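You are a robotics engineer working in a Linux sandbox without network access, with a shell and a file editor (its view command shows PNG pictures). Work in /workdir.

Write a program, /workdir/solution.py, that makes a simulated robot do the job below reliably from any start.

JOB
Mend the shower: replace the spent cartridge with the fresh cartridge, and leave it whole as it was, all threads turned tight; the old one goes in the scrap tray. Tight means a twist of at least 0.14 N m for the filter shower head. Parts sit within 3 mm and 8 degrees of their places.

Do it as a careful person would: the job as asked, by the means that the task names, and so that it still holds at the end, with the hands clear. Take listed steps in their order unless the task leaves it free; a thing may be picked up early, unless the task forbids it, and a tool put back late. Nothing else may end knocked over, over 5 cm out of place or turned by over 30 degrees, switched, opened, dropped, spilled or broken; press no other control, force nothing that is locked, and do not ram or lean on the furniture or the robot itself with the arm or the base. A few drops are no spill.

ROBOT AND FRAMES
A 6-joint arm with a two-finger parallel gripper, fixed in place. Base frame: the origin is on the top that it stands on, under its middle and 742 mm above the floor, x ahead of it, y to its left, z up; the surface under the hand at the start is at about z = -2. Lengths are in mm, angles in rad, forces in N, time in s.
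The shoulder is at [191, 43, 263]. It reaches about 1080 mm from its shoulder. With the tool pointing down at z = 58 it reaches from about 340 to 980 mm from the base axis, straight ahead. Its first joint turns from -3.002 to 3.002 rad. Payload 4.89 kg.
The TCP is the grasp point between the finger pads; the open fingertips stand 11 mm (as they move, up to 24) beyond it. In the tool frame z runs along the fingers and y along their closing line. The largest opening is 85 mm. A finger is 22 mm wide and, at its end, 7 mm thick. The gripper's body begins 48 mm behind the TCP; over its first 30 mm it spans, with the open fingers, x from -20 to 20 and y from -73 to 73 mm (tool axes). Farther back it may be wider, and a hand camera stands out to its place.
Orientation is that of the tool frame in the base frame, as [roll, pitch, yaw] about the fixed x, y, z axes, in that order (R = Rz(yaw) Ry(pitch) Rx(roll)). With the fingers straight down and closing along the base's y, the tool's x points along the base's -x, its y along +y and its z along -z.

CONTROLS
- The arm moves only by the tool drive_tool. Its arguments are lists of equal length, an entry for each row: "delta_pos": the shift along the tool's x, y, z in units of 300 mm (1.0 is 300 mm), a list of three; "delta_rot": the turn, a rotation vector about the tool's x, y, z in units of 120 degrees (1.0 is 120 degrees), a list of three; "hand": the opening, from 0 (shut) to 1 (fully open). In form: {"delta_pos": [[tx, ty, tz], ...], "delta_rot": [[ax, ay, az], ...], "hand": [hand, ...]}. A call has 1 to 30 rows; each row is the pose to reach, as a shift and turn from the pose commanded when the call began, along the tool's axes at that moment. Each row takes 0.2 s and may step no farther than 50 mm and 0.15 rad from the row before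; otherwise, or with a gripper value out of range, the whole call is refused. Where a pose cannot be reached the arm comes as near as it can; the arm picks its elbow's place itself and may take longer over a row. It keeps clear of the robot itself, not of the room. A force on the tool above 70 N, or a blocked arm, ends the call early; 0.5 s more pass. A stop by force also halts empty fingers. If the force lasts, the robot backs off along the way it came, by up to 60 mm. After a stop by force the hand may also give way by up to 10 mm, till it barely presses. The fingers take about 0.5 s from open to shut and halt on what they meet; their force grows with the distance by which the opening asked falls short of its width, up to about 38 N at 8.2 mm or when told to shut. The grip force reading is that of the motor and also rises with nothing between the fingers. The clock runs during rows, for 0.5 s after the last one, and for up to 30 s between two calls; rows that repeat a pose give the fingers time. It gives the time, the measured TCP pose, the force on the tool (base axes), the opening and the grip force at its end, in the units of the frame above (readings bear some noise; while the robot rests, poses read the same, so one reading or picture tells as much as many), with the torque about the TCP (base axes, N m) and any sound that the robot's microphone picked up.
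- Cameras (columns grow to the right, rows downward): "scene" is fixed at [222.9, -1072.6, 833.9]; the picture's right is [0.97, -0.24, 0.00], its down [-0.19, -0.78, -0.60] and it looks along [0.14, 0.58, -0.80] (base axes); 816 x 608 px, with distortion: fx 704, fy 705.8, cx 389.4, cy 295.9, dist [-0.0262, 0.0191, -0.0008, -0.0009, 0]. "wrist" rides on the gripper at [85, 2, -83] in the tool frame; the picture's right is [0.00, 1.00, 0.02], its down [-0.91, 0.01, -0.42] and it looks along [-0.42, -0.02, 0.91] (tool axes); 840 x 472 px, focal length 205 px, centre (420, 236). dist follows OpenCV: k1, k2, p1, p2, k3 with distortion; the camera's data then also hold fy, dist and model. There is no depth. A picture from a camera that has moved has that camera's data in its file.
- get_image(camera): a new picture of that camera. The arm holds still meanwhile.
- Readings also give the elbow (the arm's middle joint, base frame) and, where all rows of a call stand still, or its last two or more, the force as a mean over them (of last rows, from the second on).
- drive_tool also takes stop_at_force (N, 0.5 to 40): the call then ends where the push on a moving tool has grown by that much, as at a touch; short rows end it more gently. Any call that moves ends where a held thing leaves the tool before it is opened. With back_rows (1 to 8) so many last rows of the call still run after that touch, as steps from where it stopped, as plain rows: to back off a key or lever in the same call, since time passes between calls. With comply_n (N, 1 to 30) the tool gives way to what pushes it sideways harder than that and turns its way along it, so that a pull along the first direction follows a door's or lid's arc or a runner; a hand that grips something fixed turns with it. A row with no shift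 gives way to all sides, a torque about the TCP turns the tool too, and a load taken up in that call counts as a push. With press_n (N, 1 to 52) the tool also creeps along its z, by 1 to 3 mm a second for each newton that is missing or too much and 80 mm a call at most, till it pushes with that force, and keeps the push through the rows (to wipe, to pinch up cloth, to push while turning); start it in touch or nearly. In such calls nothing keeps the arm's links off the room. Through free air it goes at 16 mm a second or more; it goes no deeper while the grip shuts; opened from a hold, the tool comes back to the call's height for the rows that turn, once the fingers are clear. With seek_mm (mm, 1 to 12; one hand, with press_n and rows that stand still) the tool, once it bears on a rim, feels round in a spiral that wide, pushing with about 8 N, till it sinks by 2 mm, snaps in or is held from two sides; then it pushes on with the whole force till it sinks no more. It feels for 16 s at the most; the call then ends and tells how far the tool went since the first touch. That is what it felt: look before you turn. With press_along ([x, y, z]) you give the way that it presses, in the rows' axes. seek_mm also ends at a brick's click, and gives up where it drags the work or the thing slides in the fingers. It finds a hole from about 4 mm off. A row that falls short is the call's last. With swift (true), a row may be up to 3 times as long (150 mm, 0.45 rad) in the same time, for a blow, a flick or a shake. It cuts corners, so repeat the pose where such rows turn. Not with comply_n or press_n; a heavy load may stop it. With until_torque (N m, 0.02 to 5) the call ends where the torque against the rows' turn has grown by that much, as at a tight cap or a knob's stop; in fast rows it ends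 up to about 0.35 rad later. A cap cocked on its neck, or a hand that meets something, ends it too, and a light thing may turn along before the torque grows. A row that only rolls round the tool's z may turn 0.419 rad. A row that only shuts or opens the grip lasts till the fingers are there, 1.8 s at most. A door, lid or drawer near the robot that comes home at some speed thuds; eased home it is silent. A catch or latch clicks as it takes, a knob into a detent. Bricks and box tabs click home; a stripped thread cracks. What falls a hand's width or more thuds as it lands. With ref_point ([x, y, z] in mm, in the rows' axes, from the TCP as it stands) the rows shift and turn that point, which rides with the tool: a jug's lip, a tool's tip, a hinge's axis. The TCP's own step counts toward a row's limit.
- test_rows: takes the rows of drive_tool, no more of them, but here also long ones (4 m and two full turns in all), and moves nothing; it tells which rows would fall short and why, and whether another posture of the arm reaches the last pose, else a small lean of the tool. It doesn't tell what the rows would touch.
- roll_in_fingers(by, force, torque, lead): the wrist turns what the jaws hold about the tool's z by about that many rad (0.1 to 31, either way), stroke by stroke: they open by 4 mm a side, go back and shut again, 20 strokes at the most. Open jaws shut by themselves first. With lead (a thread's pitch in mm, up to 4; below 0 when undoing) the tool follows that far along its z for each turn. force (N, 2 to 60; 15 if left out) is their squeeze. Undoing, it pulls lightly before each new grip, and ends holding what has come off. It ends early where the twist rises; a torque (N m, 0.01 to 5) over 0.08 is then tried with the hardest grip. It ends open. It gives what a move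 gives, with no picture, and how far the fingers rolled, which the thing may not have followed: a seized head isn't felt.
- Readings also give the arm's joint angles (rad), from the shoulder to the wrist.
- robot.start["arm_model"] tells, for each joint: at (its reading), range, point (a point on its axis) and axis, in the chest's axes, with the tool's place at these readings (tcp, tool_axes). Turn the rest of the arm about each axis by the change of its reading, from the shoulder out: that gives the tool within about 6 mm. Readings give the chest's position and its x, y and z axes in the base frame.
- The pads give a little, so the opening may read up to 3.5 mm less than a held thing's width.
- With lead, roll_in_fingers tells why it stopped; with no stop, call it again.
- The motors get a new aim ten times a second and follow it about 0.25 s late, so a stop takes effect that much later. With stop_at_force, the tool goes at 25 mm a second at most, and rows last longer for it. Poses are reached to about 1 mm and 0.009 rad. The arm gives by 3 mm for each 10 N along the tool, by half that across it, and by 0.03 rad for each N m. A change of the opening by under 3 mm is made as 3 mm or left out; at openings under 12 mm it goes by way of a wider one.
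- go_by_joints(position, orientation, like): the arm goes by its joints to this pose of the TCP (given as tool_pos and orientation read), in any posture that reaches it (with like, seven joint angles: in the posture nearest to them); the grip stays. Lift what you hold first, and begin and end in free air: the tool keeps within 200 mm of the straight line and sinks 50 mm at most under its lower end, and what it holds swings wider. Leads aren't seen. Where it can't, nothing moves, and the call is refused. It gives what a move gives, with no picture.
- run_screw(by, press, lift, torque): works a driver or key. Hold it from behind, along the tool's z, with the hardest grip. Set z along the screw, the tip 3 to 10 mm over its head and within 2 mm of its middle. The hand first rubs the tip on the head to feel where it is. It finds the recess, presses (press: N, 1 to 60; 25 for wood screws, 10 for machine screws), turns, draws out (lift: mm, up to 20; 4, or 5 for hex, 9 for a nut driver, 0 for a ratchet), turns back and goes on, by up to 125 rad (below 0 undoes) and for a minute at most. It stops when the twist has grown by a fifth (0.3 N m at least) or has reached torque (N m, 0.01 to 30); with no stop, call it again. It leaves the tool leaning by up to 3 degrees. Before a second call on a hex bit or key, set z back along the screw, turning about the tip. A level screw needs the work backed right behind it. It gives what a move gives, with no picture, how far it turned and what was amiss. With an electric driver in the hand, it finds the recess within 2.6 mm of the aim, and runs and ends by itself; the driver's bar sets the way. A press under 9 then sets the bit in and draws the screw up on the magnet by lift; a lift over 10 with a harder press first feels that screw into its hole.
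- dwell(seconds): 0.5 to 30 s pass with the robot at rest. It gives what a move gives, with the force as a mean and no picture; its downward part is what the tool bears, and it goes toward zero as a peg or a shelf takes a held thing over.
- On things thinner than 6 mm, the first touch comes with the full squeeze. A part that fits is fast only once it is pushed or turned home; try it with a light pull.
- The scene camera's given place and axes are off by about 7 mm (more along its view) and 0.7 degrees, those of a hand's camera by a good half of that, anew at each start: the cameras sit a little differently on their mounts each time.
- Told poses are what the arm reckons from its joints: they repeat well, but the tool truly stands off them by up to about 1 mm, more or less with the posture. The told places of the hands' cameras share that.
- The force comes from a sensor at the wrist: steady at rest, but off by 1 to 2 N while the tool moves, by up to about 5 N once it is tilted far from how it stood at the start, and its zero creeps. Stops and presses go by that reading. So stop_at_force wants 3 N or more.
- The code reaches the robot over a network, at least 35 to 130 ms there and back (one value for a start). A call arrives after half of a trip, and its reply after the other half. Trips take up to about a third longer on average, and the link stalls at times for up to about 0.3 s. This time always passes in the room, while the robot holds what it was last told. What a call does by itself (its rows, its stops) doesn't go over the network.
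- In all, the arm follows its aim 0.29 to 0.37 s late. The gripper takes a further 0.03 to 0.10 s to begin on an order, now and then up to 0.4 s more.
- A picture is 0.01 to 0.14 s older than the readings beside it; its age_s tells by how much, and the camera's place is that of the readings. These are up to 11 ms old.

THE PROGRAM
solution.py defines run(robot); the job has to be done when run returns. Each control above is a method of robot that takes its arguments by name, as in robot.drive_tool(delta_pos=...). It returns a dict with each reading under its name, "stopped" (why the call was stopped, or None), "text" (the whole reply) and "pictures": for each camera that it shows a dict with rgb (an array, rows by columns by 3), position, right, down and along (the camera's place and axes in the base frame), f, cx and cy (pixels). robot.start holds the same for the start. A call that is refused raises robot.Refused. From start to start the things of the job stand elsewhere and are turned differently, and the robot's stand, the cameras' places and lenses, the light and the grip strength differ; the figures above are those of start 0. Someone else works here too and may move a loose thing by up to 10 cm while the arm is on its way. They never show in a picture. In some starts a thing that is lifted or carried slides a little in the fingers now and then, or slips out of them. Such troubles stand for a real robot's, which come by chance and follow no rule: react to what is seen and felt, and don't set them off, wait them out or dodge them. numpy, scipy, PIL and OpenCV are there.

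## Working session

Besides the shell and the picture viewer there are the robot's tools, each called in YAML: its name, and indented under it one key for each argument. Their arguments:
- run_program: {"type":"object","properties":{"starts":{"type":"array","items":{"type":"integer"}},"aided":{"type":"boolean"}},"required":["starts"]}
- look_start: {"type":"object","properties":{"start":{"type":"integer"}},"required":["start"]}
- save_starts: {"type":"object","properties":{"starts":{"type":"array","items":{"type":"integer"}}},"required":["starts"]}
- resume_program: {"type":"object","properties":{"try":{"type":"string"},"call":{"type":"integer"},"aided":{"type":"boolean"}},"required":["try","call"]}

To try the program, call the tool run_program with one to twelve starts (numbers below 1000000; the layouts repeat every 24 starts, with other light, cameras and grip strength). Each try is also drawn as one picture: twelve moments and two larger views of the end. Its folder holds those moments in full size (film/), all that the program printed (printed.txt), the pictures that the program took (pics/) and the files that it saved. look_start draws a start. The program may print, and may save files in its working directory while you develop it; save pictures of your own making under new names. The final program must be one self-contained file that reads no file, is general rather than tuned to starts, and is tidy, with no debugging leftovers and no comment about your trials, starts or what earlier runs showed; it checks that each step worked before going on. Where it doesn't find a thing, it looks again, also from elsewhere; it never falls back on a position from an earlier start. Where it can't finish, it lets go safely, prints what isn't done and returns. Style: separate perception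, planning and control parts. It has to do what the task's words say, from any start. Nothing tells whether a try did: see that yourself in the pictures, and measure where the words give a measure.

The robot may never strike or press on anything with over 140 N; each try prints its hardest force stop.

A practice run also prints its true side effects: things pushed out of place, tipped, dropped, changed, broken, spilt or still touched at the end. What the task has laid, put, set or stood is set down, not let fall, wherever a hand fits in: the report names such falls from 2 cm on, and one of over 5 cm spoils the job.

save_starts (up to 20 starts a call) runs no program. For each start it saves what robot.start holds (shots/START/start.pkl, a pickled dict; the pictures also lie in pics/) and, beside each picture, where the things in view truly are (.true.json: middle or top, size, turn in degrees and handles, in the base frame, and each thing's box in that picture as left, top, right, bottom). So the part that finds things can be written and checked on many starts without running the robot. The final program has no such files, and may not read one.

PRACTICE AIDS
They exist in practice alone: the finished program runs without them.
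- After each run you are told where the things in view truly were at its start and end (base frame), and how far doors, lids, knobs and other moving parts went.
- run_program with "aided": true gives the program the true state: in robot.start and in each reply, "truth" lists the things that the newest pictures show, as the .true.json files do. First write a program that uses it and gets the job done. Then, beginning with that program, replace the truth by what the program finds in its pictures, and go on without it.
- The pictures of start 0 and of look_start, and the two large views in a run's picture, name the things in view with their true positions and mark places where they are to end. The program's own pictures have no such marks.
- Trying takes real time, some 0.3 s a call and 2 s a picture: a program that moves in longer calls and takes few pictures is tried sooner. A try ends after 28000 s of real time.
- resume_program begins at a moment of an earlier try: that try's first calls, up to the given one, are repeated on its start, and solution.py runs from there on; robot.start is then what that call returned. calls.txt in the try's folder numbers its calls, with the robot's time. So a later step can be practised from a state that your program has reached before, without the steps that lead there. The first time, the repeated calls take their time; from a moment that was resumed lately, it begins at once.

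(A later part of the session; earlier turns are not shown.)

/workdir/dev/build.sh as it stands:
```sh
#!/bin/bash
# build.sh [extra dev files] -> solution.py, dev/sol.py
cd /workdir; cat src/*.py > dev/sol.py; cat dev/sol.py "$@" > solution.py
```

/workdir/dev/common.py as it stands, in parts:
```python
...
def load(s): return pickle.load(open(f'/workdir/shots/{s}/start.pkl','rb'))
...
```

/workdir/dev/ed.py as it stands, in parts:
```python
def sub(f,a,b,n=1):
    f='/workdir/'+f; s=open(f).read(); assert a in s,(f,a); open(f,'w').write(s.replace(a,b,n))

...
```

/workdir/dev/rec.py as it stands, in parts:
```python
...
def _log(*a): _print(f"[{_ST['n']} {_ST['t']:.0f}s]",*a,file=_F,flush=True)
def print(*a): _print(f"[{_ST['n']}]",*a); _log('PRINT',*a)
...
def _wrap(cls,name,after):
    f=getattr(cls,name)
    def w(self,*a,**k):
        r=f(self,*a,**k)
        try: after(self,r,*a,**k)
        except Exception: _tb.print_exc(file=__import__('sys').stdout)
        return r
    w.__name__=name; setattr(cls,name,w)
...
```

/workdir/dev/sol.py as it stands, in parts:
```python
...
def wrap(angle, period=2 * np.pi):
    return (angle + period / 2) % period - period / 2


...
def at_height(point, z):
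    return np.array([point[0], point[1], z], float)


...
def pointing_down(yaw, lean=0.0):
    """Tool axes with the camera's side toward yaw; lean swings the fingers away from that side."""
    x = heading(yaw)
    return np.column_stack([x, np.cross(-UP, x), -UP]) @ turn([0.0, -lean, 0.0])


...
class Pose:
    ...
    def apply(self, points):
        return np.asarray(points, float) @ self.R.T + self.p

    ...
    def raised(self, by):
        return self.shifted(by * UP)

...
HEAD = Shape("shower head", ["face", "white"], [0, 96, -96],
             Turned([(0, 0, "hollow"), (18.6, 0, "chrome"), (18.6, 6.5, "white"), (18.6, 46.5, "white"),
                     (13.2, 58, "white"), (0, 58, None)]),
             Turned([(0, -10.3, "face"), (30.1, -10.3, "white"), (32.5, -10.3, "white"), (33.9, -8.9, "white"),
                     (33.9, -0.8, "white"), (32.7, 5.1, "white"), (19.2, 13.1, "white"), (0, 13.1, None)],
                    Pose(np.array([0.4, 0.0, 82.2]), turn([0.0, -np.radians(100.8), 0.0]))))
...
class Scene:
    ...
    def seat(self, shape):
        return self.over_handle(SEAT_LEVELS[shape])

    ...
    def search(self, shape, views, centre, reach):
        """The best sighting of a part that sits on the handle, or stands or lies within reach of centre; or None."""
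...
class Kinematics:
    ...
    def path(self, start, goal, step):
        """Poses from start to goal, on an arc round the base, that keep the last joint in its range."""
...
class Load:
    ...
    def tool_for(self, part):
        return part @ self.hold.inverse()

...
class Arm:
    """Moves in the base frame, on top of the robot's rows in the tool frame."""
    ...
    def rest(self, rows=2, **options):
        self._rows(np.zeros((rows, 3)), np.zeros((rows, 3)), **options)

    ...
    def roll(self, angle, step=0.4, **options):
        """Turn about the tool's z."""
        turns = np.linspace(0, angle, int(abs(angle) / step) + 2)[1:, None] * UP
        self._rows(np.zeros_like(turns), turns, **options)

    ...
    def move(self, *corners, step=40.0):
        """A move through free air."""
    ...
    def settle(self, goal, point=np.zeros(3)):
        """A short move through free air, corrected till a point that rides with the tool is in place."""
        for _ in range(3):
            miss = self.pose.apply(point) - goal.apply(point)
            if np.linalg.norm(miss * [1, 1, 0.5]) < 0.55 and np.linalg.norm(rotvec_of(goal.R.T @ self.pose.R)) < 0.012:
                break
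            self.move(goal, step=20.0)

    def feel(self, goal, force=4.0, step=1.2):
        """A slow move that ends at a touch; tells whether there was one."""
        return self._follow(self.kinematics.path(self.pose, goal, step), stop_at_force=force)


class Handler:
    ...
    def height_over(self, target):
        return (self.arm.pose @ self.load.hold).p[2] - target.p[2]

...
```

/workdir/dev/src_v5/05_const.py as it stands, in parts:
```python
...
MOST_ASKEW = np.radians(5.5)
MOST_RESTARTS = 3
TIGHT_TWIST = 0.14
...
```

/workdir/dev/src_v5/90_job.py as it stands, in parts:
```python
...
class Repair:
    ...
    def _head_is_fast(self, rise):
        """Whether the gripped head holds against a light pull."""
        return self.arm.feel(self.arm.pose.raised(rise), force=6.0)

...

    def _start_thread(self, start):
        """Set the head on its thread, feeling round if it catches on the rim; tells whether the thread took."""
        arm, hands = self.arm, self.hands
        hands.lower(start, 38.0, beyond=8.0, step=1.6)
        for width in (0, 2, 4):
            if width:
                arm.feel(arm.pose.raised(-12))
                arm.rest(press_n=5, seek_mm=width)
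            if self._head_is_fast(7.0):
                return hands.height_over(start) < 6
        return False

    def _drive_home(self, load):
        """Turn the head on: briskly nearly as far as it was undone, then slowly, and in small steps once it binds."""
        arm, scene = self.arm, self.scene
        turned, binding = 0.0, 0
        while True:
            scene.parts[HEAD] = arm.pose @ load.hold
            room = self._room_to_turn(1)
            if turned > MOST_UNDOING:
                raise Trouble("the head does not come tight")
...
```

```bash
cd /workdir && cat > dev/e_thread.py <<'EOF'

def run(robot):
    np.set_printoptions(precision=1, suppress=True)
    arm=Arm(robot); arm.asked_opening=1.0
    _n=arm._note
    def note(r): _n(r); arm.r=r
    arm._note=note
    arm.rest()
    base=Pose(arm.pose.p+[0.9,0,0],pointing_down(arm.pose.yaw)); foot=np.array([0,0,88.])
    c=base.apply(foot); rng=np.random.default_rng(1)
    def where(): return arm.pose.apply(foot)-c
    def pull(): return arm.feel(arm.pose.raised(7),force=6.0)
    M={'none':lambda:None,'p5':lambda:arm.rest(8,press_n=5),'p10':lambda:arm.rest(8,press_n=10),
       'roll':lambda:arm.roll(0.06,step=0.01,press_n=5),'comply':lambda:arm.rest(10,press_n=5,comply_n=1)}
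    pull()
    for k in range(30):
        m=list(M)[k%5]
        arm.settle(base.raised(7),foot)
        arm.feel(base.raised(-6)); a=where()
        try: M[m]()
        except Trouble as t: print(t)
        b=where(); f=arm.r['wrist_force']
        ok=pull()
        print(m,a,b,f,'OK' if ok else '-')
        if ok:
            arm.roll(-0.7,step=0.1,press_n=4,press_along=[0,0,-1],stop_at_force=30) if False else None
            for _ in range(8):
                arm.roll(-0.14,step=0.08,press_n=4,press_along=[0,0,-1])
                if where()[2]>4: break
            arm.move(Pose(at_height(base.p,max(arm.pose.p[2],base.p[2]+7)),base.R))
EOF
dev/build.sh dev/e_thread.py; sed -n '297,301p' runs/036_start117/calls.txt
```

```text
297 547.5 s drive_tool
298 547.6 s get_image
299 547.8 s get_image
300 549.9 s drive_tool
301 550.2 s get_image
```

resume_program:
  try: "036_start117"
  call: 297

```text
start 117: the program ran to its end; ended at 825 s after 153 calls; force stops 0; side effects: sh head is still touched; picture: runs/037_start117/film.png
truly, at the start (base frame, mm): clamped shower handle middle [880.0, 146.0, -48.0], turned 112.0 degrees; fresh cartridge middle [955.0, -52.0, -59.0], turned 59.0 degrees; filter shower head middle [880.0, 146.0, 56.0], turned 112.0 degrees; scrap tray top [877.0, 404.0, -99.0], turned 138.0 degrees; shower filter leaflet middle [638.0, 129.0, 22.0], turned 103.0 degrees; brown hand towel middle [292.0, 69.0, 2.0], its own corners [[385.0, 339.0, 2.0], [79.0, 253.0, 2.0], [202.0, -192.0, 2.0], [508.0, -106.0, 2.0]], 100% lying open
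truly, at the end (base frame, mm): clamped shower handle middle [881.0, 146.0, -48.0], turned 112.0 degrees; filter shower head middle [880.0, 146.0, 70.0], turned -55.0 degrees; spent cartridge middle [875.0, 414.0, -87.0], turned 18.0 degrees; scrap tray top [877.0, 404.0, -99.0], turned 138.0 degrees; shower kit board middle [916.0, 165.0, -92.0], turned 104.0 degrees; shower filter leaflet middle [638.0, 129.0, 22.0], turned 103.0 degrees; scrap tray middle [877.0, 404.0, -87.0], turned 138.0 degrees
none [-0.8 -0.3  0. ] [-0.8 -0.3  0. ] [-3.5, -0.9, -0.3] OK
p5 [-0.6 -0.3  0.4] [-0.5 -0.3  0.4] [-5.2, 1.1, 4.3] OK
p10 [-0.3  0.2  0.6] [-0.3  0.1  0.6] [-7.3, 0.6, 8.1] -
roll [-1.   0.3  0.4] [-0.7  0.3  0.3] [-1.8, 0.0, 3.6] OK
comply [-0.3  0.1  0.5] [-0.6 -0.1  0.4] [0.2, 0.2, 2.8] OK
none [-0.4 -0.1  2.4] [-0.4 -0.1  2.4] [-0.7, 0.4, -0.2] OK
p5 [-0.9  0.   2.5] [-0.9  0.   2.4] [-1.9, -0.2, 3.7] -
p10 [ 0.2 -0.2  2.8] [ 0.2 -0.3  2.6] [-1.8, 0.3, 9.0] -
roll [ 0.6 -0.3  3. ] [ 0.7 -0.3  2.9] [-1.5, 0.9, 3.6] -
comply [0.9 0.7 3.1] [-0.2 -0.9  3. ] [-0.1, 0.9, 3.8] -
none [-0.2 -0.7  2.8] [-0.2 -0.7  2.8] [-2.4, 1.6, -0.3] -
p5 [-0.4 -0.   2.8] [-0.5 -0.1  2.8] [-6.6, 1.2, 3.5] OK
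p10 [-0.1  0.2  3.3] [0.3 0.1 3.1] [-3.4, 1.5, 9.2] -
roll [ 0.1 -0.2  3.1] [0.7 0.1 3.1] [-1.4, 0.6, 4.1] -
comply [0.6 0.2 3. ] [ 0.1 -0.1  2.9] [-0.4, 0.1, 3.5] -
none [-0.  -0.1  3.1] [-0.  -0.1  3.1] [-0.1, 0.0, -0.5] -
p5 [0.1 0.5 3. ] [-0.1  0.3  3. ] [-6.0, 0.4, 3.8] -
p10 [0.5 0.6 3.2] [0.5 0.6 3.1] [-3.7, 0.0, 10.2] -
roll [-0.2 -0.1  3.2] [-0.4 -0.4  3.1] [0.1, 0.7, 3.4] -
comply [ 0.7 -0.1  3.4] [ 0.8 -0.2  3.2] [-2.7, 0.1, 5.2] -
none [ 0.6 -0.5  3.3] [ 0.6 -0.5  3.3] [-0.3, 0.1, 0.1] -
p5 [ 0.1 -0.   3.2] [-0.2  0.   3.1] [-4.7, 3.1, 5.9] OK
p10 [-0.3 -0.2  3.3] [0.2 0.2 3.3] [-5.9, 0.5, 10.2] -
roll [ 0.6 -0.7  3. ] [ 1.4 -1.3  2.8] [0.5, -0.8, 5.2] OK
comply [0.3 0.  3.1] [ 0.1 -0.3  3. ] [-1.0, 0.1, 3.3] -
none [-0.1  0.   3.3] [-0.1  0.   3.3] [-0.2, 0.0, -0.4] -
p5 [-0.3 -0.5  3.1] [-0.3 -0.5  3.1] [-3.9, -0.2, 5.0] OK
p10 [0.3 0.5 3.2] [0.7 0.2 3.1] [-3.7, -0.4, 8.9] -
roll [ 0.1 -0.3  3. ] [ 0.4 -0.1  3.1] [-0.7, -0.1, 3.2] -
comply [ 0.3 -0.1  3. ] [-0.1 -0.4  2.9] [-2.0, -0.1, 5.6] -
```

```bash
cd /workdir && python - <<'EOF'
import re
s=open('dev/e_thread.py').read()
a=s.index("    M={"); b=s.index("    pull()\n")
s=s[:a]+'''    def up(d): arm.move(arm.pose.raised(d)); arm.rest(5)
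    M={'none':lambda:None,'slow':lambda:arm.feel(arm.pose.raised(3),force=5,step=0.15),'up.6':lambda:up(0.6),'up1.2':lambda:up(1.2),'p1':lambda:arm.rest(10,press_n=1.5,comply_n=1)}
'''+s[b:]
s=s.replace("print(m,a,b,f,'OK' if ok else '-')","print(m,a,b,f,'OK %s'%where() if ok else '-')").replace("force=6.0","force=4.0")
open('dev/e_thread.py','w').write(s)
EOF
dev/build.sh dev/e_thread.py
```

```text
(no output)
```

resume_program:
  try: "036_start117"
  call: 297

```text
start 117: the program ran to its end; ended at 866 s after 170 calls; force stops 0; side effects: sh head is still touched; picture: runs/038_start117/film.png
truly, at the start (base frame, mm): clamped shower handle middle [880.0, 146.0, -48.0], turned 112.0 degrees; fresh cartridge middle [955.0, -52.0, -59.0], turned 59.0 degrees; filter shower head middle [880.0, 146.0, 56.0], turned 112.0 degrees; scrap tray top [877.0, 404.0, -99.0], turned 138.0 degrees; shower filter leaflet middle [638.0, 129.0, 22.0], turned 103.0 degrees; brown hand towel middle [292.0, 69.0, 2.0], its own corners [[385.0, 339.0, 2.0], [79.0, 253.0, 2.0], [202.0, -192.0, 2.0], [508.0, -106.0, 2.0]], 100% lying open
truly, at the end (base frame, mm): clamped shower handle middle [880.0, 146.0, -48.0], turned 114.0 degrees; filter shower head middle [880.0, 146.0, 72.0], turned -57.0 degrees; spent cartridge middle [875.0, 414.0, -87.0], turned 18.0 degrees; scrap tray top [877.0, 404.0, -99.0], turned 138.0 degrees; shower kit board middle [916.0, 165.0, -92.0], turned 104.0 degrees; shower filter leaflet middle [638.0, 129.0, 22.0], turned 103.0 degrees; scrap tray middle [877.0, 404.0, -87.0], turned 138.0 degrees
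none [-1.  -0.2  0. ] [-1.  -0.2  0. ] [-3.6, -0.9, 0.1] OK [-1.  -0.2  0. ]
slow [0.8 0.  0.4] [ 0.8 -0.4  0.5] [-0.3, -0.2, -0.3] -
up.6 [0.1 0.6 0.7] [-0.2  0.7  1.4] [-0.1, -0.6, -0.7] -
up1.2 [-0.9  0.9  0.5] [-0.4  0.6  1.9] [-0.6, -0.1, -0.9] -
p1 [0.9 0.4 0.5] [0.6 0.4 0.4] [0.2, -0.2, 2.6] -
none [ 0.3 -0.7  0.6] [ 0.3 -0.7  0.6] [-0.2, 0.2, 0.8] -
slow [0.8 0.2 0.5] [0.8 0.2 3.6] [0.2, -0.3, -0.4] -
up.6 [1.  0.3 0.3] [0.  0.4 1.1] [0.4, -0.1, -1.2] -
up1.2 [0.9 0.4 0.1] [0.3 0.2 1.5] [-0.4, 0.2, -1.2] -
p1 [ 0.4 -0.4 -0.2] [-0.5 -0.2 -0.6] [-0.3, -0.3, -0.2] -
none [-0.1 -0.2 -0.4] [-0.1 -0.2 -0.4] [0.0, 0.6, 0.6] -
slow [-0.2 -0.2 -0.6] [ 0.2 -0.1  2.6] [0.2, 0.2, -1.1] -
up.6 [ 0.9  0.2 -0.5] [0.7 0.2 0.2] [-0.7, 0.0, -1.1] -
up1.2 [ 0.8  0.1 -0.6] [0.7 0.3 0.2] [0.3, -0.2, -0.9] -
p1 [0.1 0.4 0.2] [-0.   0.3 -0.3] [-0.4, 0.0, 0.0] OK [0.1 0.5 0.1]
none [-0.   0.6 -0.2] [-0.   0.6 -0.2] [-0.3, -0.2, -2.7] OK [0.2 0.6 0. ]
slow [-0.3  0.6 -0.4] [-0.6  0.5  3.1] [0.1, 0.3, -1.1] -
up.6 [-0.1  0.2 -0.1] [-0.2  0.1 -0.1] [1.3, 2.5, -2.0] OK [-0.4 -0.5 -0.1]
up1.2 [ 0.5 -0.4  0.3] [-0.2  0.1  1.6] [-0.6, 0.0, -1.5] -
p1 [0.1 0.1 0.4] [0.1 0.1 0.4] [-0.5, -0.2, 2.3] OK [-0.   0.3  0.4]
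none [ 0.3 -0.2  1. ] [ 0.3 -0.2  1. ] [-1.9, 4.2, -1.5] OK [ 0.7 -0.4  1.1]
slow [-0.6  0.1  1.1] [-0.2 -0.6  4.3] [-0.4, -0.3, -1.0] -
up.6 [-0.2  0.7  1.4] [-0.2  0.7  1.4] [-0.9, -0.3, -3.2] -
up1.2 [-0.1  0.8  1.3] [-0.2  0.6  1.3] [-3.0, 0.4, -1.5] OK [0.3 0.7 1.6]
p1 [0.1 0.4 1.4] [-0.1 -0.2  1.4] [-0.5, -0.2, 0.6] -
none [-0.1  0.2  1.3] [-0.1  0.2  1.3] [-0.1, -0.5, 0.8] -
slow [ 0.1 -0.6  1.2] [ 0.3 -0.8  4.3] [-0.9, 0.1, -0.6] -
up.6 [-0.   0.1  1.3] [ 0.1 -0.1  2.2] [-0.5, -0.6, -0.3] -
up1.2 [ 0.4 -0.4  1.5] [ 0.6 -0.3  1.8] [-0.1, 0.0, -0.7] -
p1 [-0.7  0.3  0.9] [-0.   0.7  1. ] [-0.2, -0.2, 0.3] OK [-0.   1.2  1.1]
```

```bash
cd /workdir; python - <<'EOF'
s=open('dev/e_thread.py').read()
a=s.index("    def up(d)")
s=s[:a]+'''    pull()
    for k in range(16):
        ang=(0.15,0.3,0.6,0.3)[k%4]; opt=dict(comply_n=1) if k%4==3 else {}
        arm.settle(base.raised(7),foot)
        arm.feel(base.raised(-6)); a=where(); w0=arm.wrist
        arm.roll(ang,step=0.04,press_n=5,**opt)
        b=where(); f=arm.r['wrist_force']
        ok=pull(); zs=[]
        if ok:
            for _ in range(14):
                z=where()[2]
                arm.roll(-0.14,step=0.08,press_n=4,press_along=[0,0,-1]); zs.append('%.0f:%.1f'%(np.degrees(arm.wrist-w0),where()[2]-z))
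                if where()[2]-z>2.2: break
        print(ang,*opt,a,b,f,'OK' if ok else '-',*zs[-3:])
        arm.move(Pose(at_height(base.p,max(arm.pose.p[2],base.p[2]+7)),base.R))
'''
open('dev/e_thread2.py','w').write(s)
EOF
dev/build.sh dev/e_thread2.py
```

```text
(no output)
```

resume_program:
  try: "036_start117"
  call: 297

```text
start 117: the program ran to its end; ended at 773 s after 135 calls; force stops 0; side effects: sh head is still touched; picture: runs/039_start117/film.png
truly, at the start (base frame, mm): clamped shower handle middle [880.0, 146.0, -48.0], turned 112.0 degrees; fresh cartridge middle [955.0, -52.0, -59.0], turned 59.0 degrees; filter shower head middle [880.0, 146.0, 56.0], turned 112.0 degrees; scrap tray top [877.0, 404.0, -99.0], turned 138.0 degrees; shower filter leaflet middle [638.0, 129.0, 22.0], turned 103.0 degrees; brown hand towel middle [292.0, 69.0, 2.0], its own corners [[385.0, 339.0, 2.0], [79.0, 253.0, 2.0], [202.0, -192.0, 2.0], [508.0, -106.0, 2.0]], 100% lying open
truly, at the end (base frame, mm): clamped shower handle middle [880.0, 146.0, -48.0], turned 113.0 degrees; filter shower head middle [881.0, 146.0, 72.0], turned -57.0 degrees; spent cartridge middle [875.0, 414.0, -87.0], turned 18.0 degrees; scrap tray top [877.0, 404.0, -99.0], turned 138.0 degrees; shower kit board middle [916.0, 165.0, -92.0], turned 104.0 degrees; shower filter leaflet middle [638.0, 129.0, 22.0], turned 103.0 degrees; scrap tray middle [877.0, 404.0, -87.0], turned 138.0 degrees
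0.15 [-1.1 -0.2 -0.1] [-0.9 -0.2 -0.1] [-5.4, -3.2, 3.6] OK 1:1.9 -7:4.1
0.3 [-0.2 -0.5  0.6] [-0.4 -0.9  0.4] [-5.5, 1.6, 4.2] OK 1:0.0 -7:2.0 -15:3.2
0.6 [0.3 0.1 1.2] [ 0.4 -0.5  0.9] [-2.0, 1.0, 3.9] OK 2:0.1 -6:1.1 -14:3.5
0.3 comply_n [ 0.8 -0.   1.7] [ 1.  -2.5  1.5] [0.4, -0.8, 5.2] -
0.15 [0.5 0.1 1.8] [ 1.6 -1.2  1.8] [0.5, -1.1, 3.4] -
0.3 [-0.1  1.1  1.7] [-0.5  0.2  1.1] [-1.5, -0.7, 3.8] OK 10:3.1
0.6 [-0.   0.2  1.3] [-0.  -0.2  1. ] [-3.0, 0.5, 4.4] OK 2:-0.0 -6:1.1 -14:3.6
0.3 comply_n [ 0.3 -0.3  2.3] [-0.2 -0.7  1.4] [1.4, -0.4, 4.6] OK 10:0.2 2:0.0 -7:2.7
0.15 [-0.3  0.6  1.8] [-0.2  0.6  1.7] [-2.4, -0.5, 5.2] OK 0:4.4
0.3 [-0.3  0.7  1.9] [-0.1  0.5  1.8] [-2.6, 0.2, 5.2] OK 1:0.0 -7:1.4 -15:2.9
0.6 [ 0.  -0.2  2.1] [ 0.3 -0.4  2. ] [0.1, -1.8, 4.7] -
0.3 comply_n [ 0.  -0.   1.9] [-0.2 -0.2  1.7] [-3.2, 0.8, 4.7] OK -7:1.7 -15:1.6 -23:3.4
0.15 [-0.5  0.1  1.8] [-0.4  0.2  1.7] [-7.3, 1.6, 5.1] OK 0:4.1
0.3 [-0.2  0.2  1.5] [ 1.2 -1.8  1.5] [-0.5, -2.3, 4.8] OK 10:1.8 1:4.2
0.6 [-0.7  0.3  1.3] [-0.5  0.1  0.9] [-3.8, 0.0, 4.7] OK 18:-0.0 11:0.1 3:3.0
0.3 comply_n [-0.6  0.3  1.5] [-0.5  0.3  1.4] [0.7, 0.0, 4.8] OK 1:0.0 -7:1.5 -15:3.5
```

```bash
cd /workdir && cat > /tmp/e.py <<'EOF'
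import sys; sys.path.insert(0,'dev')
from ed import *
s=open('src/90_job.py').read()
a=s.index("    def _start_thread(self, start):"); b=s.index("    def _drive_home(self, load):")
s=s[:a]+'''    def _start_thread(self, start):
        """Set the head on its thread till it holds against a pull, now and then feeling round; tells if it took."""
        arm, hands = self.arm, self.hands
        arm.settle(hands.load.tool_for(start.raised(38.0)), hands.load.hold.p)
        for seek_width in (0, 0, 2, 0, 0, 4, 0, 0, 2):
            arm.feel(arm.pose.raised(-8 - hands.height_over(start)), step=1.4)
            if seek_width:
                arm.rest(press_n=5, seek_mm=seek_width)
            if self._head_is_fast(7 - min(0.0, hands.height_over(start))):
                return hands.height_over(start) < 6
        return False

'''+s[b:]
open('src/90_job.py','w').write(s)
sub('src/05_const.py','MOST_RESTARTS = 3','MOST_RESTARTS = 4')
EOF
python /tmp/e.py
cat > dev/thr2.py <<'EOF'

_wrap(Repair,'_head_is_fast',lambda j,r,rise:j.hands.load and _log('  PULL',r,(j.arm.pose@j.hands.load.hold).p-j.scene.seat(HEAD).p,'yaw %.1f'%np.degrees(wrap((j.arm.pose@j.hands.load.hold).yaw-j.thread_yaw))))
EOF
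dev/build.sh dev/rec.py dev/thr2.py; awk 'length>120{print FILENAME": "FNR}' src/*.py
```

```text
(no output)
```

run_program:
  starts: [117,62,124,125,126,127,131,133,135,138,140,141]
  aided: true

```text
start 117: the program ran to its end; ended at 1020 s after 528 calls; force stops 0; side effects: none; picture: runs/040_start117/film.png
truly, at the start (base frame, mm): clamped shower handle middle [880.0, 146.0, -48.0], turned 112.0 degrees; fresh cartridge middle [955.0, -52.0, -59.0], turned 59.0 degrees; filter shower head middle [880.0, 146.0, 56.0], turned 112.0 degrees; scrap tray top [877.0, 404.0, -99.0], turned 138.0 degrees; shower filter leaflet middle [638.0, 129.0, 22.0], turned 103.0 degrees; brown hand towel middle [292.0, 69.0, 2.0], its own corners [[385.0, 339.0, 2.0], [79.0, 253.0, 2.0], [202.0, -192.0, 2.0], [508.0, -106.0, 2.0]], 100% lying open
truly, at the end (base frame, mm): clamped shower handle middle [880.0, 146.0, -48.0], turned 113.0 degrees; filter shower head middle [880.0, 146.0, 56.0], turned 111.0 degrees; spent cartridge middle [874.0, 413.0, -88.0], turned 18.0 degrees; scrap tray top [877.0, 404.0, -99.0], turned 138.0 degrees; shower kit board middle [916.0, 165.0, -92.0], turned 104.0 degrees; shower filter leaflet middle [638.0, 129.0, 22.0], turned 103.0 degrees; scrap tray middle [877.0, 404.0, -87.0], turned 138.0 degrees
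[439] REDO
[527] The shower is mended.

start 62: the program ran to its end; ended at 656 s after 368 calls; force stops 0; side effects: none; picture: runs/040_start62/film.png
truly, at the start (base frame, mm): clamped shower handle middle [310.0, -372.0, 54.0], turned -56.0 degrees; fresh cartridge middle [325.0, -241.0, 43.0], turned -149.0 degrees; filter shower head middle [310.0, -372.0, 161.0], turned 129.0 degrees; scrap tray top [374.0, -695.0, 3.0], turned -97.0 degrees; shower filter leaflet middle [663.0, -386.0, 124.0], turned -82.0 degrees
truly, at the end (base frame, mm): clamped shower handle middle [310.0, -372.0, 54.0], turned -56.0 degrees; filter shower head middle [310.0, -372.0, 159.0], turned -58.0 degrees; spent cartridge middle [372.0, -703.0, 14.0], turned 83.0 degrees; scrap tray top [374.0, -696.0, 3.0], turned -97.0 degrees; shower kit board middle [385.0, -448.0, 9.0], turned -82.0 degrees; shower filter leaflet middle [663.0, -386.0, 124.0], turned -82.0 degrees
[367] The shower is mended.

start 124: the program ran to its end; ended at 642 s after 332 calls; force stops 0; side effects: none; picture: runs/040_start124/film.png
truly, at the start (base frame, mm): clamped shower handle middle [266.0, -483.0, 60.0], turned -79.0 degrees; fresh cartridge middle [282.0, -321.0, 49.0], turned 8.0 degrees; filter shower head middle [266.0, -483.0, 164.0], turned 37.0 degrees; scrap tray top [211.0, -773.0, 9.0], turned -84.0 degrees; shower kit board middle [247.0, -560.0, 16.0], turned -90.0 degrees
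truly, at the end (base frame, mm): clamped shower handle middle [266.0, -483.0, 60.0], turned -80.0 degrees; filter shower head middle [266.0, -483.0, 163.0], turned -76.0 degrees; spent cartridge middle [212.0, -771.0, 20.0], turned 96.0 degrees; scrap tray top [211.0, -774.0, 9.0], turned -84.0 degrees; shower kit board middle [247.0, -560.0, 16.0], turned -90.0 degrees; shower filter leaflet middle [547.0, -588.0, 130.0], turned -94.0 degrees
[331] The shower is mended.

start 125: the program ran to its end; ended at 615 s after 337 calls; force stops 0; side effects: none; picture: runs/040_start125/film.png
truly, at the start (base frame, mm): clamped shower handle middle [278.0, -503.0, 56.0], turned -85.0 degrees; fresh cartridge middle [371.0, -235.0, 45.0], turned 177.0 degrees; filter shower head middle [278.0, -503.0, 162.0], turned 44.0 degrees; scrap tray top [350.0, -728.0, 5.0], turned 8.0 degrees
truly, at the end (base frame, mm): clamped shower handle middle [278.0, -503.0, 56.0], turned -85.0 degrees; filter shower head middle [278.0, -503.0, 161.0], turned -82.0 degrees; spent cartridge middle [349.0, -727.0, 17.0], turned 99.0 degrees; scrap tray top [350.0, -728.0, 5.0], turned 8.0 degrees; shower kit board middle [345.0, -480.0, 12.0], turned -84.0 degrees; scrap tray middle [350.0, -728.0, 15.0], turned 8.0 degrees
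[336] The shower is mended.

start 126: the program ran to its end; ended at 775 s after 365 calls; force stops 0; side effects: none; picture: runs/040_start126/film.png
truly, at the start (base frame, mm): clamped shower handle middle [432.0, -98.0, 60.0], turned -44.0 degrees; fresh cartridge middle [394.0, 74.0, 48.0], turned 173.0 degrees; filter shower head middle [432.0, -98.0, 168.0], turned 101.0 degrees; scrap tray top [632.0, -347.0, 7.0], turned 113.0 degrees
truly, at the end (base frame, mm): clamped shower handle middle [432.0, -99.0, 60.0], turned -44.0 degrees; filter shower head middle [432.0, -99.0, 167.0], turned -48.0 degrees; spent cartridge middle [626.0, -338.0, 19.0], turned -158.0 degrees; scrap tray top [632.0, -347.0, 7.0], turned 113.0 degrees; shower kit board middle [518.0, -142.0, 14.0], turned -51.0 degrees; shower filter leaflet middle [726.0, 54.0, 128.0], turned -49.0 degrees
[140] Trying again: the spent cartridge did not come along (stopped in row 11: the held thing left the tool; the commanded pose is now the measured one).
[364] The shower is mended.

start 127: the program ran to its end; ended at 671 s after 391 calls; force stops 0; side effects: none; picture: runs/040_start127/film.png
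truly, at the start (base frame, mm): clamped shower handle middle [404.0, -462.0, 57.0], turned -37.0 degrees; fresh cartridge middle [311.0, -290.0, 46.0], turned 30.0 degrees; filter shower head middle [404.0, -462.0, 166.0], turned -37.0 degrees; scrap tray top [392.0, -696.0, 4.0], turned -34.0 degrees; scrap tray middle [392.0, -696.0, 15.0], turned -34.0 degrees; shower kit board middle [386.0, -440.0, 11.0], turned -78.0 degrees
truly, at the end (base frame, mm): clamped shower handle middle [405.0, -462.0, 57.0], turned -37.0 degrees; filter shower head middle [405.0, -462.0, 166.0], turned -33.0 degrees; spent cartridge middle [401.0, -696.0, 16.0], turned 86.0 degrees; scrap tray top [392.0, -696.0, 4.0], turned -34.0 degrees; shower kit board middle [386.0, -440.0, 11.0], turned -78.0 degrees; shower filter leaflet middle [679.0, -416.0, 125.0], turned -80.0 degrees; scrap tray middle [392.0, -696.0, 15.0], turned -34.0 degrees
[390] The shower is mended.

start 131: the program ran to its end; ended at 746 s after 361 calls; force stops 0; side effects: none; picture: runs/040_start131/film.png
truly, at the start (base frame, mm): clamped shower handle middle [891.0, -186.0, -51.0], turned 104.0 degrees; fresh cartridge middle [912.0, -406.0, -61.0], turned -157.0 degrees; filter shower head middle [891.0, -186.0, 53.0], turned 98.0 degrees; scrap tray top [971.0, 72.0, -100.0], turned 159.0 degrees; shower filter leaflet middle [674.0, -110.0, 21.0], turned 94.0 degrees; brown hand towel middle [327.0, -72.0, 1.0], its own corners [[472.0, 174.0, 2.0], [155.0, 151.0, 2.0], [186.0, -309.0, 2.0], [503.0, -287.0, 2.0]], 100% lying open
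truly, at the end (base frame, mm): clamped shower handle middle [892.0, -185.0, -51.0], turned 104.0 degrees; filter shower head middle [892.0, -185.0, 50.0], turned 102.0 degrees; spent cartridge middle [948.0, 77.0, -89.0], turned -7.0 degrees; scrap tray top [967.0, 70.0, -100.0], turned 157.0 degrees; shower filter leaflet middle [674.0, -110.0, 21.0], turned 94.0 degrees; shower kit board middle [955.0, -145.0, -94.0], turned 93.0 degrees; scrap tray middle [967.0, 70.0, -90.0], turned 157.0 degrees
[360] The shower is mended.

start 133: the program ran to its end; ended at 638 s after 331 calls; force stops 0; side effects: none; picture: runs/040_start133/film.png
truly, at the start (base frame, mm): clamped shower handle middle [876.0, 1.0, -50.0], turned 120.0 degrees; fresh cartridge middle [934.0, -138.0, -61.0], turned -175.0 degrees; filter shower head middle [876.0, 1.0, 61.0], turned 128.0 degrees; scrap tray top [956.0, 210.0, -102.0], turned -122.0 degrees
truly, at the end (base frame, mm): clamped shower handle middle [876.0, 1.0, -50.0], turned 119.0 degrees; filter shower head middle [876.0, 1.0, 58.0], turned 116.0 degrees; spent cartridge middle [959.0, 218.0, -90.0], turned -3.0 degrees; scrap tray top [957.0, 210.0, -102.0], turned -122.0 degrees; shower filter leaflet middle [644.0, -39.0, 19.0], turned 93.0 degrees; shower kit board middle [926.0, -25.0, -95.0], turned 93.0 degrees; scrap tray middle [957.0, 210.0, -91.0], turned -122.0 degrees
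[330] The shower is mended.

start 135: the program ran to its end; ended at 624 s after 325 calls; force stops 0; side effects: none; picture: runs/040_start135/film.png
truly, at the start (base frame, mm): clamped shower handle middle [342.0, -354.0, 59.0], turned -147.0 degrees; fresh cartridge middle [358.0, -233.0, 47.0], turned -150.0 degrees; filter shower head middle [342.0, -354.0, 170.0], turned 161.0 degrees; scrap tray top [423.0, -706.0, 6.0], turned -129.0 degrees; shower filter leaflet middle [670.0, -409.0, 127.0], turned -80.0 degrees
truly, at the end (base frame, mm): clamped shower handle middle [342.0, -353.0, 59.0], turned -150.0 degrees; filter shower head middle [342.0, -353.0, 167.0], turned -152.0 degrees; spent cartridge middle [423.0, -705.0, 17.0], turned -54.0 degrees; scrap tray top [423.0, -706.0, 6.0], turned -129.0 degrees; shower kit board middle [377.0, -466.0, 13.0], turned -78.0 degrees; shower filter leaflet middle [670.0, -409.0, 127.0], turned -80.0 degrees
[324] The shower is mended.

start 138: the program ran to its end; ended at 694 s after 356 calls; force stops 0; side effects: none; picture: runs/040_start138/film.png
truly, at the start (base frame, mm): clamped shower handle middle [899.0, 129.0, -52.0], turned 141.0 degrees; fresh cartridge middle [965.0, -94.0, -63.0], turned -48.0 degrees; filter shower head middle [899.0, 129.0, 53.0], turned -25.0 degrees; scrap tray top [941.0, 399.0, -102.0], turned 101.0 degrees; brown hand towel middle [293.0, 107.0, -1.0], its own corners [[402.0, 371.0, -1.0], [92.0, 305.0, -1.0], [187.0, -147.0, -1.0], [497.0, -81.0, -1.0]], 100% lying open; shower filter leaflet middle [640.0, 124.0, 18.0], turned 98.0 degrees
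truly, at the end (base frame, mm): clamped shower handle middle [900.0, 129.0, -52.0], turned 140.0 degrees; filter shower head middle [900.0, 129.0, 51.0], turned 144.0 degrees; spent cartridge middle [943.0, 398.0, -91.0], turned -4.0 degrees; scrap tray top [942.0, 398.0, -102.0], turned 101.0 degrees; shower kit board middle [933.0, 175.0, -96.0], turned 101.0 degrees; shower filter leaflet middle [640.0, 124.0, 18.0], turned 98.0 degrees; scrap tray middle [942.0, 398.0, -91.0], turned 101.0 degrees
[355] The shower is mended.

start 140: the program ran to its end; ended at 1236 s after 690 calls; force stops 0; side effects: none; picture: runs/040_start140/film.png
truly, at the start (base frame, mm): clamped shower handle middle [329.0, -371.0, 61.0], turned -65.0 degrees; fresh cartridge middle [355.0, -140.0, 50.0], turned 176.0 degrees; filter shower head middle [329.0, -371.0, 164.0], turned 8.0 degrees; scrap tray top [411.0, -697.0, 11.0], turned -5.0 degrees; shower kit board middle [399.0, -457.0, 17.0], turned -77.0 degrees; scrap tray middle [411.0, -697.0, 21.0], turned -5.0 degrees
truly, at the end (base frame, mm): clamped shower handle middle [330.0, -371.0, 61.0], turned -65.0 degrees; filter shower head middle [330.0, -371.0, 164.0], turned -66.0 degrees; spent cartridge middle [412.0, -680.0, 22.0], turned 100.0 degrees; scrap tray top [411.0, -697.0, 11.0], turned -5.0 degrees; shower kit board middle [399.0, -458.0, 17.0], turned -77.0 degrees; shower filter leaflet middle [677.0, -381.0, 132.0], turned -77.0 degrees
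[249] Trying again: the sieve cap is no longer where it was.
[460] REDO
[602] REDO
[689] The shower is mended.

start 141: the program ran to its end; ended at 743 s after 396 calls; force stops 0; side effects: none; picture: runs/040_start141/film.png
truly, at the start (base frame, mm): clamped shower handle middle [880.0, 146.0, -48.0], turned 112.0 degrees; fresh cartridge middle [955.0, -52.0, -59.0], turned 59.0 degrees; filter shower head middle [880.0, 146.0, 56.0], turned 112.0 degrees; scrap tray top [877.0, 404.0, -99.0], turned 138.0 degrees; brown hand towel middle [292.0, 69.0, 2.0], its own corners [[385.0, 339.0, 2.0], [79.0, 253.0, 2.0], [202.0, -192.0, 2.0], [508.0, -106.0, 2.0]], 100% lying open; shower filter leaflet middle [638.0, 129.0, 22.0], turned 103.0 degrees
truly, at the end (base frame, mm): clamped shower handle middle [879.0, 146.0, -48.0], turned 112.0 degrees; filter shower head middle [879.0, 146.0, 56.0], turned 110.0 degrees; spent cartridge middle [867.0, 388.0, -87.0], turned -147.0 degrees; scrap tray top [877.0, 404.0, -99.0], turned 138.0 degrees; shower kit board middle [916.0, 165.0, -92.0], turned 104.0 degrees; shower filter leaflet middle [638.0, 129.0, 22.0], turned 103.0 degrees; scrap tray middle [877.0, 404.0, -87.0], turned 138.0 degrees
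[395] The shower is mended.
```

```bash
cd /workdir; python - <<'EOF'
import glob,re
for r in sorted(glob.glob('runs/040_start*')):
    t=open(r+'/trace.txt').read()
    e=t[t.index('DONE refit_cap'):]
    ev=[]
    for l in e.splitlines():
        m=re.search(r'PULL (\w+) \[(.*)\] yaw (\S+)',l)
        if m: ev.append('-' if m[1]=='False' else f"OK(z{m[2].split()[-1]},y{m[3]})")
        if 'went since' in l: ev.append('s')
        if 'ASKEW' in l: ev.append('A'+l.split()[-1])
    print(r[14:],*ev)
EOF
grep "DONE unscrew" runs/040_start140/trace.txt runs/036_start116/trace.txt runs/040_start117/trace.txt runs/040_start141/trace.txt | rev | cut -c1-110 | rev
```

```text
117 - - s OK(z7.4,y0.6) A6.3 OK(z8.8,y-0.2) A-1.6
124 - OK(z7.9,y-0.0) A3.1
125 OK(z7.2,y0.3) A2.4
126 - - s OK(z6.3,y-0.3) A-4.7
127 OK(z10.8,y0.1) A4.2
131 - - s OK(z7.7,y1.6) - - OK(z7.1,y0.1) A-1.0
133 - - s OK(z9.2,y-0.1) A-3.1
135 - - s OK(z9.4,y0.4) A-4.2
138 - - s - - - s OK(z9.5,y1.1) A2.7
140 - - s OK(z8.6,y0.5) A16.7 - OK(z9.3,y0.1) A-14.5 - OK(z9.8,y-0.0) A-1.1
141 - - s OK(z7.8,y2.0) A-2.2
62 - - s OK(z8.5,y-0.4) A-2.3bash: rev: command not found
bash: rev: command not found
```

```bash
cd /workdir && dev/build.sh && python dev/unused.py && tail -4 solution.py && cp solution.py dev/solution_041.py
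```

```text
unused ['__init__', '__matmul__']


def run(robot):
    Repair(Arm(robot)).run()
```

run_program:
  starts: [5000,5001,5002,5003,5004,5005,5006,5007,5008,5009,5010,5011]

```text
start 5000: the program ran to its end; ended at 569 s after 299 calls; force stops 0; side effects: none; picture: runs/041_start5000/film.png
truly, at the start (base frame, mm): clamped shower handle middle [326.0, -525.0, 58.0], turned -74.0 degrees; fresh cartridge middle [356.0, -287.0, 47.0], turned -158.0 degrees; filter shower head middle [326.0, -525.0, 163.0], turned 141.0 degrees; scrap tray top [342.0, -769.0, 7.0], turned 59.0 degrees
truly, at the end (base frame, mm): clamped shower handle middle [326.0, -525.0, 58.0], turned -74.0 degrees; filter shower head middle [326.0, -525.0, 161.0], turned -71.0 degrees; spent cartridge middle [351.0, -766.0, 19.0], turned 119.0 degrees; scrap tray top [342.0, -769.0, 7.0], turned 59.0 degrees; shower kit board middle [348.0, -538.0, 14.0], turned -87.0 degrees; shower filter leaflet middle [632.0, -503.0, 128.0], turned -85.0 degrees; scrap tray middle [342.0, -769.0, 19.0], turned 59.0 degrees
The shower is mended.

start 5001: the program ran to its end; ended at 723 s after 396 calls; force stops 0; side effects: none; picture: runs/041_start5001/film.png
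truly, at the start (base frame, mm): clamped shower handle middle [391.0, -453.0, 57.0], turned -61.0 degrees; fresh cartridge middle [352.0, -235.0, 46.0], turned 168.0 degrees; filter shower head middle [391.0, -453.0, 164.0], turned -61.0 degrees; scrap tray top [404.0, -713.0, 4.0], turned -172.0 degrees; shower kit board middle [381.0, -476.0, 11.0], turned -80.0 degrees
truly, at the end (base frame, mm): clamped shower handle middle [390.0, -453.0, 57.0], turned -61.0 degrees; filter shower head middle [390.0, -453.0, 164.0], turned -61.0 degrees; spent cartridge middle [405.0, -695.0, 16.0], turned 113.0 degrees; scrap tray top [403.0, -713.0, 4.0], turned -172.0 degrees; shower kit board middle [381.0, -476.0, 11.0], turned -80.0 degrees; shower filter leaflet middle [663.0, -447.0, 125.0], turned -79.0 degrees; scrap tray middle [403.0, -713.0, 15.0], turned -172.0 degrees
The shower is mended.

start 5002: the program ran to its end; ended at 696 s after 377 calls; force stops 0; side effects: none; picture: runs/041_start5002/film.png
truly, at the start (base frame, mm): clamped shower handle middle [373.0, -446.0, 57.0], turned -76.0 degrees; fresh cartridge middle [361.0, -134.0, 46.0], turned -44.0 degrees; filter shower head middle [373.0, -446.0, 166.0], turned -76.0 degrees; scrap tray top [392.0, -644.0, 4.0], turned -145.0 degrees; shower filter leaflet middle [652.0, -337.0, 125.0], turned -79.0 degrees
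truly, at the end (base frame, mm): clamped shower handle middle [373.0, -446.0, 57.0], turned -76.0 degrees; filter shower head middle [373.0, -446.0, 166.0], turned -75.0 degrees; spent cartridge middle [381.0, -626.0, 16.0], turned 139.0 degrees; scrap tray top [392.0, -644.0, 4.0], turned -146.0 degrees; shower kit board middle [361.0, -389.0, 11.0], turned -79.0 degrees; scrap tray middle [392.0, -644.0, 14.0], turned -146.0 degrees; shower filter leaflet middle [652.0, -337.0, 125.0], turned -79.0 degrees
The shower is mended.

start 5003: the program ran to its end; ended at 483 s after 233 calls; force stops 0; side effects: none; picture: runs/041_start5003/film.png
truly, at the start (base frame, mm): clamped shower handle middle [891.0, -186.0, -51.0], turned 104.0 degrees; fresh cartridge middle [912.0, -406.0, -61.0], turned -157.0 degrees; filter shower head middle [891.0, -186.0, 53.0], turned 98.0 degrees; scrap tray top [971.0, 72.0, -100.0], turned 159.0 degrees
truly, at the end (base frame, mm): clamped shower handle middle [891.0, -186.0, -51.0], turned 104.0 degrees; fresh cartridge middle [940.0, -410.0, -93.0], turned -157.0 degrees; sieve cap middle [858.0, 177.0, -98.0], turned 149.0 degrees; filter shower head middle [889.0, -47.0, -47.0], turned -61.0 degrees; spent cartridge middle [958.0, 80.0, -89.0], turned -6.0 degrees; scrap tray top [971.0, 73.0, -100.0], turned 159.0 degrees; shower kit board middle [955.0, -145.0, -94.0], turned 93.0 degrees; shower filter leaflet middle [674.0, -110.0, 21.0], turned 94.0 degrees; blue pyjama top middle [989.0, -665.0, -77.0], its own corners (two of the hem, then the upper outer ends) [[954.0, -570.0, -108.0], [954.0, -662.0, -110.0], [919.0, -736.0, -107.0], [1083.0, -628.0, -110.0]], the middle of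 its top edge [1032.0, -759.0, -101.0], 23% lying open
Trying again: a move was cut short (stopped in row 9: the held thing left the tool; the commanded pose is now the measured one).
Trying again: the hand cannot get at the fresh cartridge.
Trying again: the hand cannot get at the fresh cartridge.
Trying again: the hand cannot get at the fresh cartridge.
Trying again: the hand cannot get at the fresh cartridge.
Trying again: the hand cannot get at the fresh cartridge.
Trying again: the hand cannot get at the fresh cartridge.
Stopped because the hand cannot get at the fresh cartridge. Not done: insert fresh cartridge, refit cap, screw head on.
The hand could not withdraw: a move fell short.

start 5004: the program ran to its end; ended at 693 s after 382 calls; force stops 0; side effects: none; picture: runs/041_start5004/film.png
truly, at the start (base frame, mm): clamped shower handle middle [332.0, -405.0, 51.0], turned -80.0 degrees; fresh cartridge middle [411.0, -182.0, 40.0], turned 47.0 degrees; filter shower head middle [332.0, -405.0, 152.0], turned -80.0 degrees; scrap tray top [456.0, -699.0, 2.0], turned 32.0 degrees; shower filter leaflet middle [692.0, -352.0, 123.0], turned -77.0 degrees; shower kit board middle [420.0, -463.0, 8.0], turned -77.0 degrees
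truly, at the end (base frame, mm): clamped shower handle middle [333.0, -405.0, 51.0], turned -81.0 degrees; filter shower head middle [333.0, -405.0, 152.0], turned -84.0 degrees; spent cartridge middle [450.0, -688.0, 13.0], turned 122.0 degrees; scrap tray top [457.0, -699.0, 2.0], turned 32.0 degrees; shower kit board middle [420.0, -464.0, 8.0], turned -77.0 degrees
The shower is mended.

start 5005: the program ran to its end; ended at 664 s after 326 calls; force stops 0; side effects: none; picture: runs/041_start5005/film.png
truly, at the start (base frame, mm): clamped shower handle middle [876.0, 1.0, -50.0], turned 120.0 degrees; fresh cartridge middle [934.0, -138.0, -61.0], turned -175.0 degrees; filter shower head middle [876.0, 1.0, 61.0], turned 128.0 degrees; scrap tray top [956.0, 210.0, -102.0], turned -122.0 degrees; shower filter leaflet middle [644.0, -39.0, 19.0], turned 93.0 degrees; brown hand towel middle [300.0, -16.0, -1.0], its own corners [[441.0, 233.0, -1.0], [125.0, 205.0, -1.0], [163.0, -255.0, -1.0], [480.0, -227.0, -1.0]], 100% lying open
truly, at the end (base frame, mm): clamped shower handle middle [876.0, 1.0, -50.0], turned 118.0 degrees; filter shower head middle [876.0, 1.0, 58.0], turned 116.0 degrees; spent cartridge middle [959.0, 219.0, -90.0], turned -2.0 degrees; scrap tray top [957.0, 210.0, -102.0], turned -122.0 degrees; shower filter leaflet middle [644.0, -39.0, 19.0], turned 93.0 degrees; shower kit board middle [926.0, -25.0, -95.0], turned 93.0 degrees; scrap tray middle [957.0, 210.0, -91.0], turned -122.0 degrees
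The shower is mended.

start 5006: the program ran to its end; ended at 631 s after 357 calls; force stops 0; side effects: none; picture: runs/041_start5006/film.png
truly, at the start (base frame, mm): clamped shower handle middle [310.0, -372.0, 54.0], turned -56.0 degrees; fresh cartridge middle [325.0, -241.0, 43.0], turned -149.0 degrees; filter shower head middle [310.0, -372.0, 161.0], turned 129.0 degrees; scrap tray top [374.0, -695.0, 3.0], turned -97.0 degrees; shower filter leaflet middle [663.0, -386.0, 124.0], turned -82.0 degrees; shower kit board middle [385.0, -448.0, 9.0], turned -82.0 degrees
truly, at the end (base frame, mm): clamped shower handle middle [310.0, -372.0, 54.0], turned -56.0 degrees; filter shower head middle [310.0, -372.0, 159.0], turned -58.0 degrees; spent cartridge middle [377.0, -686.0, 14.0], turned 82.0 degrees; scrap tray top [374.0, -696.0, 3.0], turned -97.0 degrees; shower kit board middle [385.0, -448.0, 9.0], turned -82.0 degrees; shower filter leaflet middle [663.0, -386.0, 124.0], turned -82.0 degrees
The shower is mended.

start 5007: the program ran to its end; ended at 1142 s after 627 calls; force stops 0; side effects: none; picture: runs/041_start5007/film.png
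truly, at the start (base frame, mm): clamped shower handle middle [342.0, -354.0, 59.0], turned -147.0 degrees; fresh cartridge middle [358.0, -233.0, 47.0], turned -150.0 degrees; filter shower head middle [342.0, -354.0, 170.0], turned 161.0 degrees; scrap tray top [423.0, -706.0, 6.0], turned -129.0 degrees
truly, at the end (base frame, mm): clamped shower handle middle [341.0, -357.0, 59.0], turned -148.0 degrees; filter shower head middle [341.0, -357.0, 167.0], turned -149.0 degrees; spent cartridge middle [422.0, -705.0, 18.0], turned 126.0 degrees; scrap tray top [423.0, -706.0, 6.0], turned -129.0 degrees; shower kit board middle [376.0, -466.0, 13.0], turned -78.0 degrees; shower filter leaflet middle [670.0, -409.0, 127.0], turned -80.0 degrees
The shower is mended.

start 5008: the program ran to its end; ended at 614 s after 325 calls; force stops 0; side effects: none; picture: runs/041_start5008/film.png
truly, at the start (base frame, mm): clamped shower handle middle [257.0, -548.0, 56.0], turned -128.0 degrees; fresh cartridge middle [325.0, -258.0, 45.0], turned -105.0 degrees; filter shower head middle [257.0, -548.0, 164.0], turned -79.0 degrees; scrap tray top [248.0, -763.0, 4.0], turned -100.0 degrees; shower filter leaflet middle [575.0, -539.0, 125.0], turned -88.0 degrees
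truly, at the end (base frame, mm): clamped shower handle middle [258.0, -548.0, 56.0], turned -128.0 degrees; filter shower head middle [258.0, -548.0, 164.0], turned -131.0 degrees; spent cartridge middle [251.0, -738.0, 15.0], turned 93.0 degrees; scrap tray top [245.0, -760.0, 4.0], turned -102.0 degrees; shower kit board middle [290.0, -515.0, 11.0], turned -88.0 degrees; scrap tray middle [245.0, -760.0, 14.0], turned -102.0 degrees; shower filter leaflet middle [575.0, -539.0, 125.0], turned -88.0 degrees
The shower is mended.

start 5009: the program ran to its end; ended at 1139 s after 619 calls; force stops 0; side effects: none; picture: runs/041_start5009/film.png
truly, at the start (base frame, mm): clamped shower handle middle [901.0, 42.0, -54.0], turned 126.0 degrees; fresh cartridge middle [925.0, -224.0, -65.0], turned -55.0 degrees; filter shower head middle [901.0, 42.0, 49.0], turned 126.0 degrees; scrap tray top [957.0, 253.0, -104.0], turned 137.0 degrees; brown hand towel middle [303.0, 25.0, -3.0], its own corners [[430.0, 281.0, -2.0], [116.0, 236.0, -2.0], [180.0, -221.0, -2.0], [494.0, -176.0, -2.0]], 100% lying open; shower filter leaflet middle [639.0, 75.0, 17.0], turned 97.0 degrees
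truly, at the end (base frame, mm): clamped shower handle middle [901.0, 42.0, -54.0], turned 125.0 degrees; filter shower head middle [901.0, 42.0, 49.0], turned 125.0 degrees; spent cartridge middle [949.0, 260.0, -92.0], turned 1.0 degrees; scrap tray top [955.0, 252.0, -104.0], turned 136.0 degrees; shower kit board middle [922.0, 22.0, -98.0], turned 95.0 degrees; shower filter leaflet middle [639.0, 75.0, 17.0], turned 97.0 degrees; scrap tray middle [955.0, 252.0, -92.0], turned 136.0 degrees
The shower is mended.

start 5010: the program ran to its end; ended at 701 s after 368 calls; force stops 0; side effects: none; picture: runs/041_start5010/film.png
truly, at the start (base frame, mm): clamped shower handle middle [899.0, 129.0, -52.0], turned 141.0 degrees; fresh cartridge middle [965.0, -94.0, -63.0], turned -48.0 degrees; filter shower head middle [899.0, 129.0, 53.0], turned -25.0 degrees; scrap tray top [941.0, 399.0, -102.0], turned 101.0 degrees; brown hand towel middle [293.0, 107.0, -1.0], its own corners [[402.0, 371.0, -1.0], [92.0, 305.0, -1.0], [187.0, -147.0, -1.0], [497.0, -81.0, -1.0]], 100% lying open; shower filter leaflet middle [640.0, 124.0, 18.0], turned 98.0 degrees
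truly, at the end (base frame, mm): clamped shower handle middle [898.0, 132.0, -52.0], turned 137.0 degrees; filter shower head middle [898.0, 132.0, 51.0], turned 142.0 degrees; spent cartridge middle [942.0, 399.0, -91.0], turned -3.0 degrees; scrap tray top [942.0, 398.0, -102.0], turned 101.0 degrees; shower kit board middle [933.0, 175.0, -96.0], turned 101.0 degrees; shower filter leaflet middle [640.0, 124.0, 18.0], turned 98.0 degrees; scrap tray middle [942.0, 398.0, -91.0], turned 101.0 degrees
The shower is mended.

start 5011: the program ran to its end; ended at 580 s after 314 calls; force stops 0; side effects: none; picture: runs/041_start5011/film.png
truly, at the start (base frame, mm): clamped shower handle middle [224.0, -464.0, 61.0], turned -123.0 degrees; fresh cartridge middle [280.0, -315.0, 50.0], turned -139.0 degrees; filter shower head middle [224.0, -464.0, 166.0], turned -123.0 degrees; scrap tray top [161.0, -788.0, 9.0], turned 121.0 degrees; shower kit board middle [230.0, -565.0, 16.0], turned -97.0 degrees
truly, at the end (base frame, mm): clamped shower handle middle [224.0, -464.0, 61.0], turned -123.0 degrees; filter shower head middle [224.0, -464.0, 166.0], turned -120.0 degrees; spent cartridge middle [150.0, -770.0, 21.0], turned -73.0 degrees; scrap tray top [163.0, -783.0, 9.0], turned 124.0 degrees; shower kit board middle [230.0, -565.0, 16.0], turned -97.0 degrees; shower filter leaflet middle [501.0, -633.0, 130.0], turned -98.0 degrees
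The shower is mended.
```

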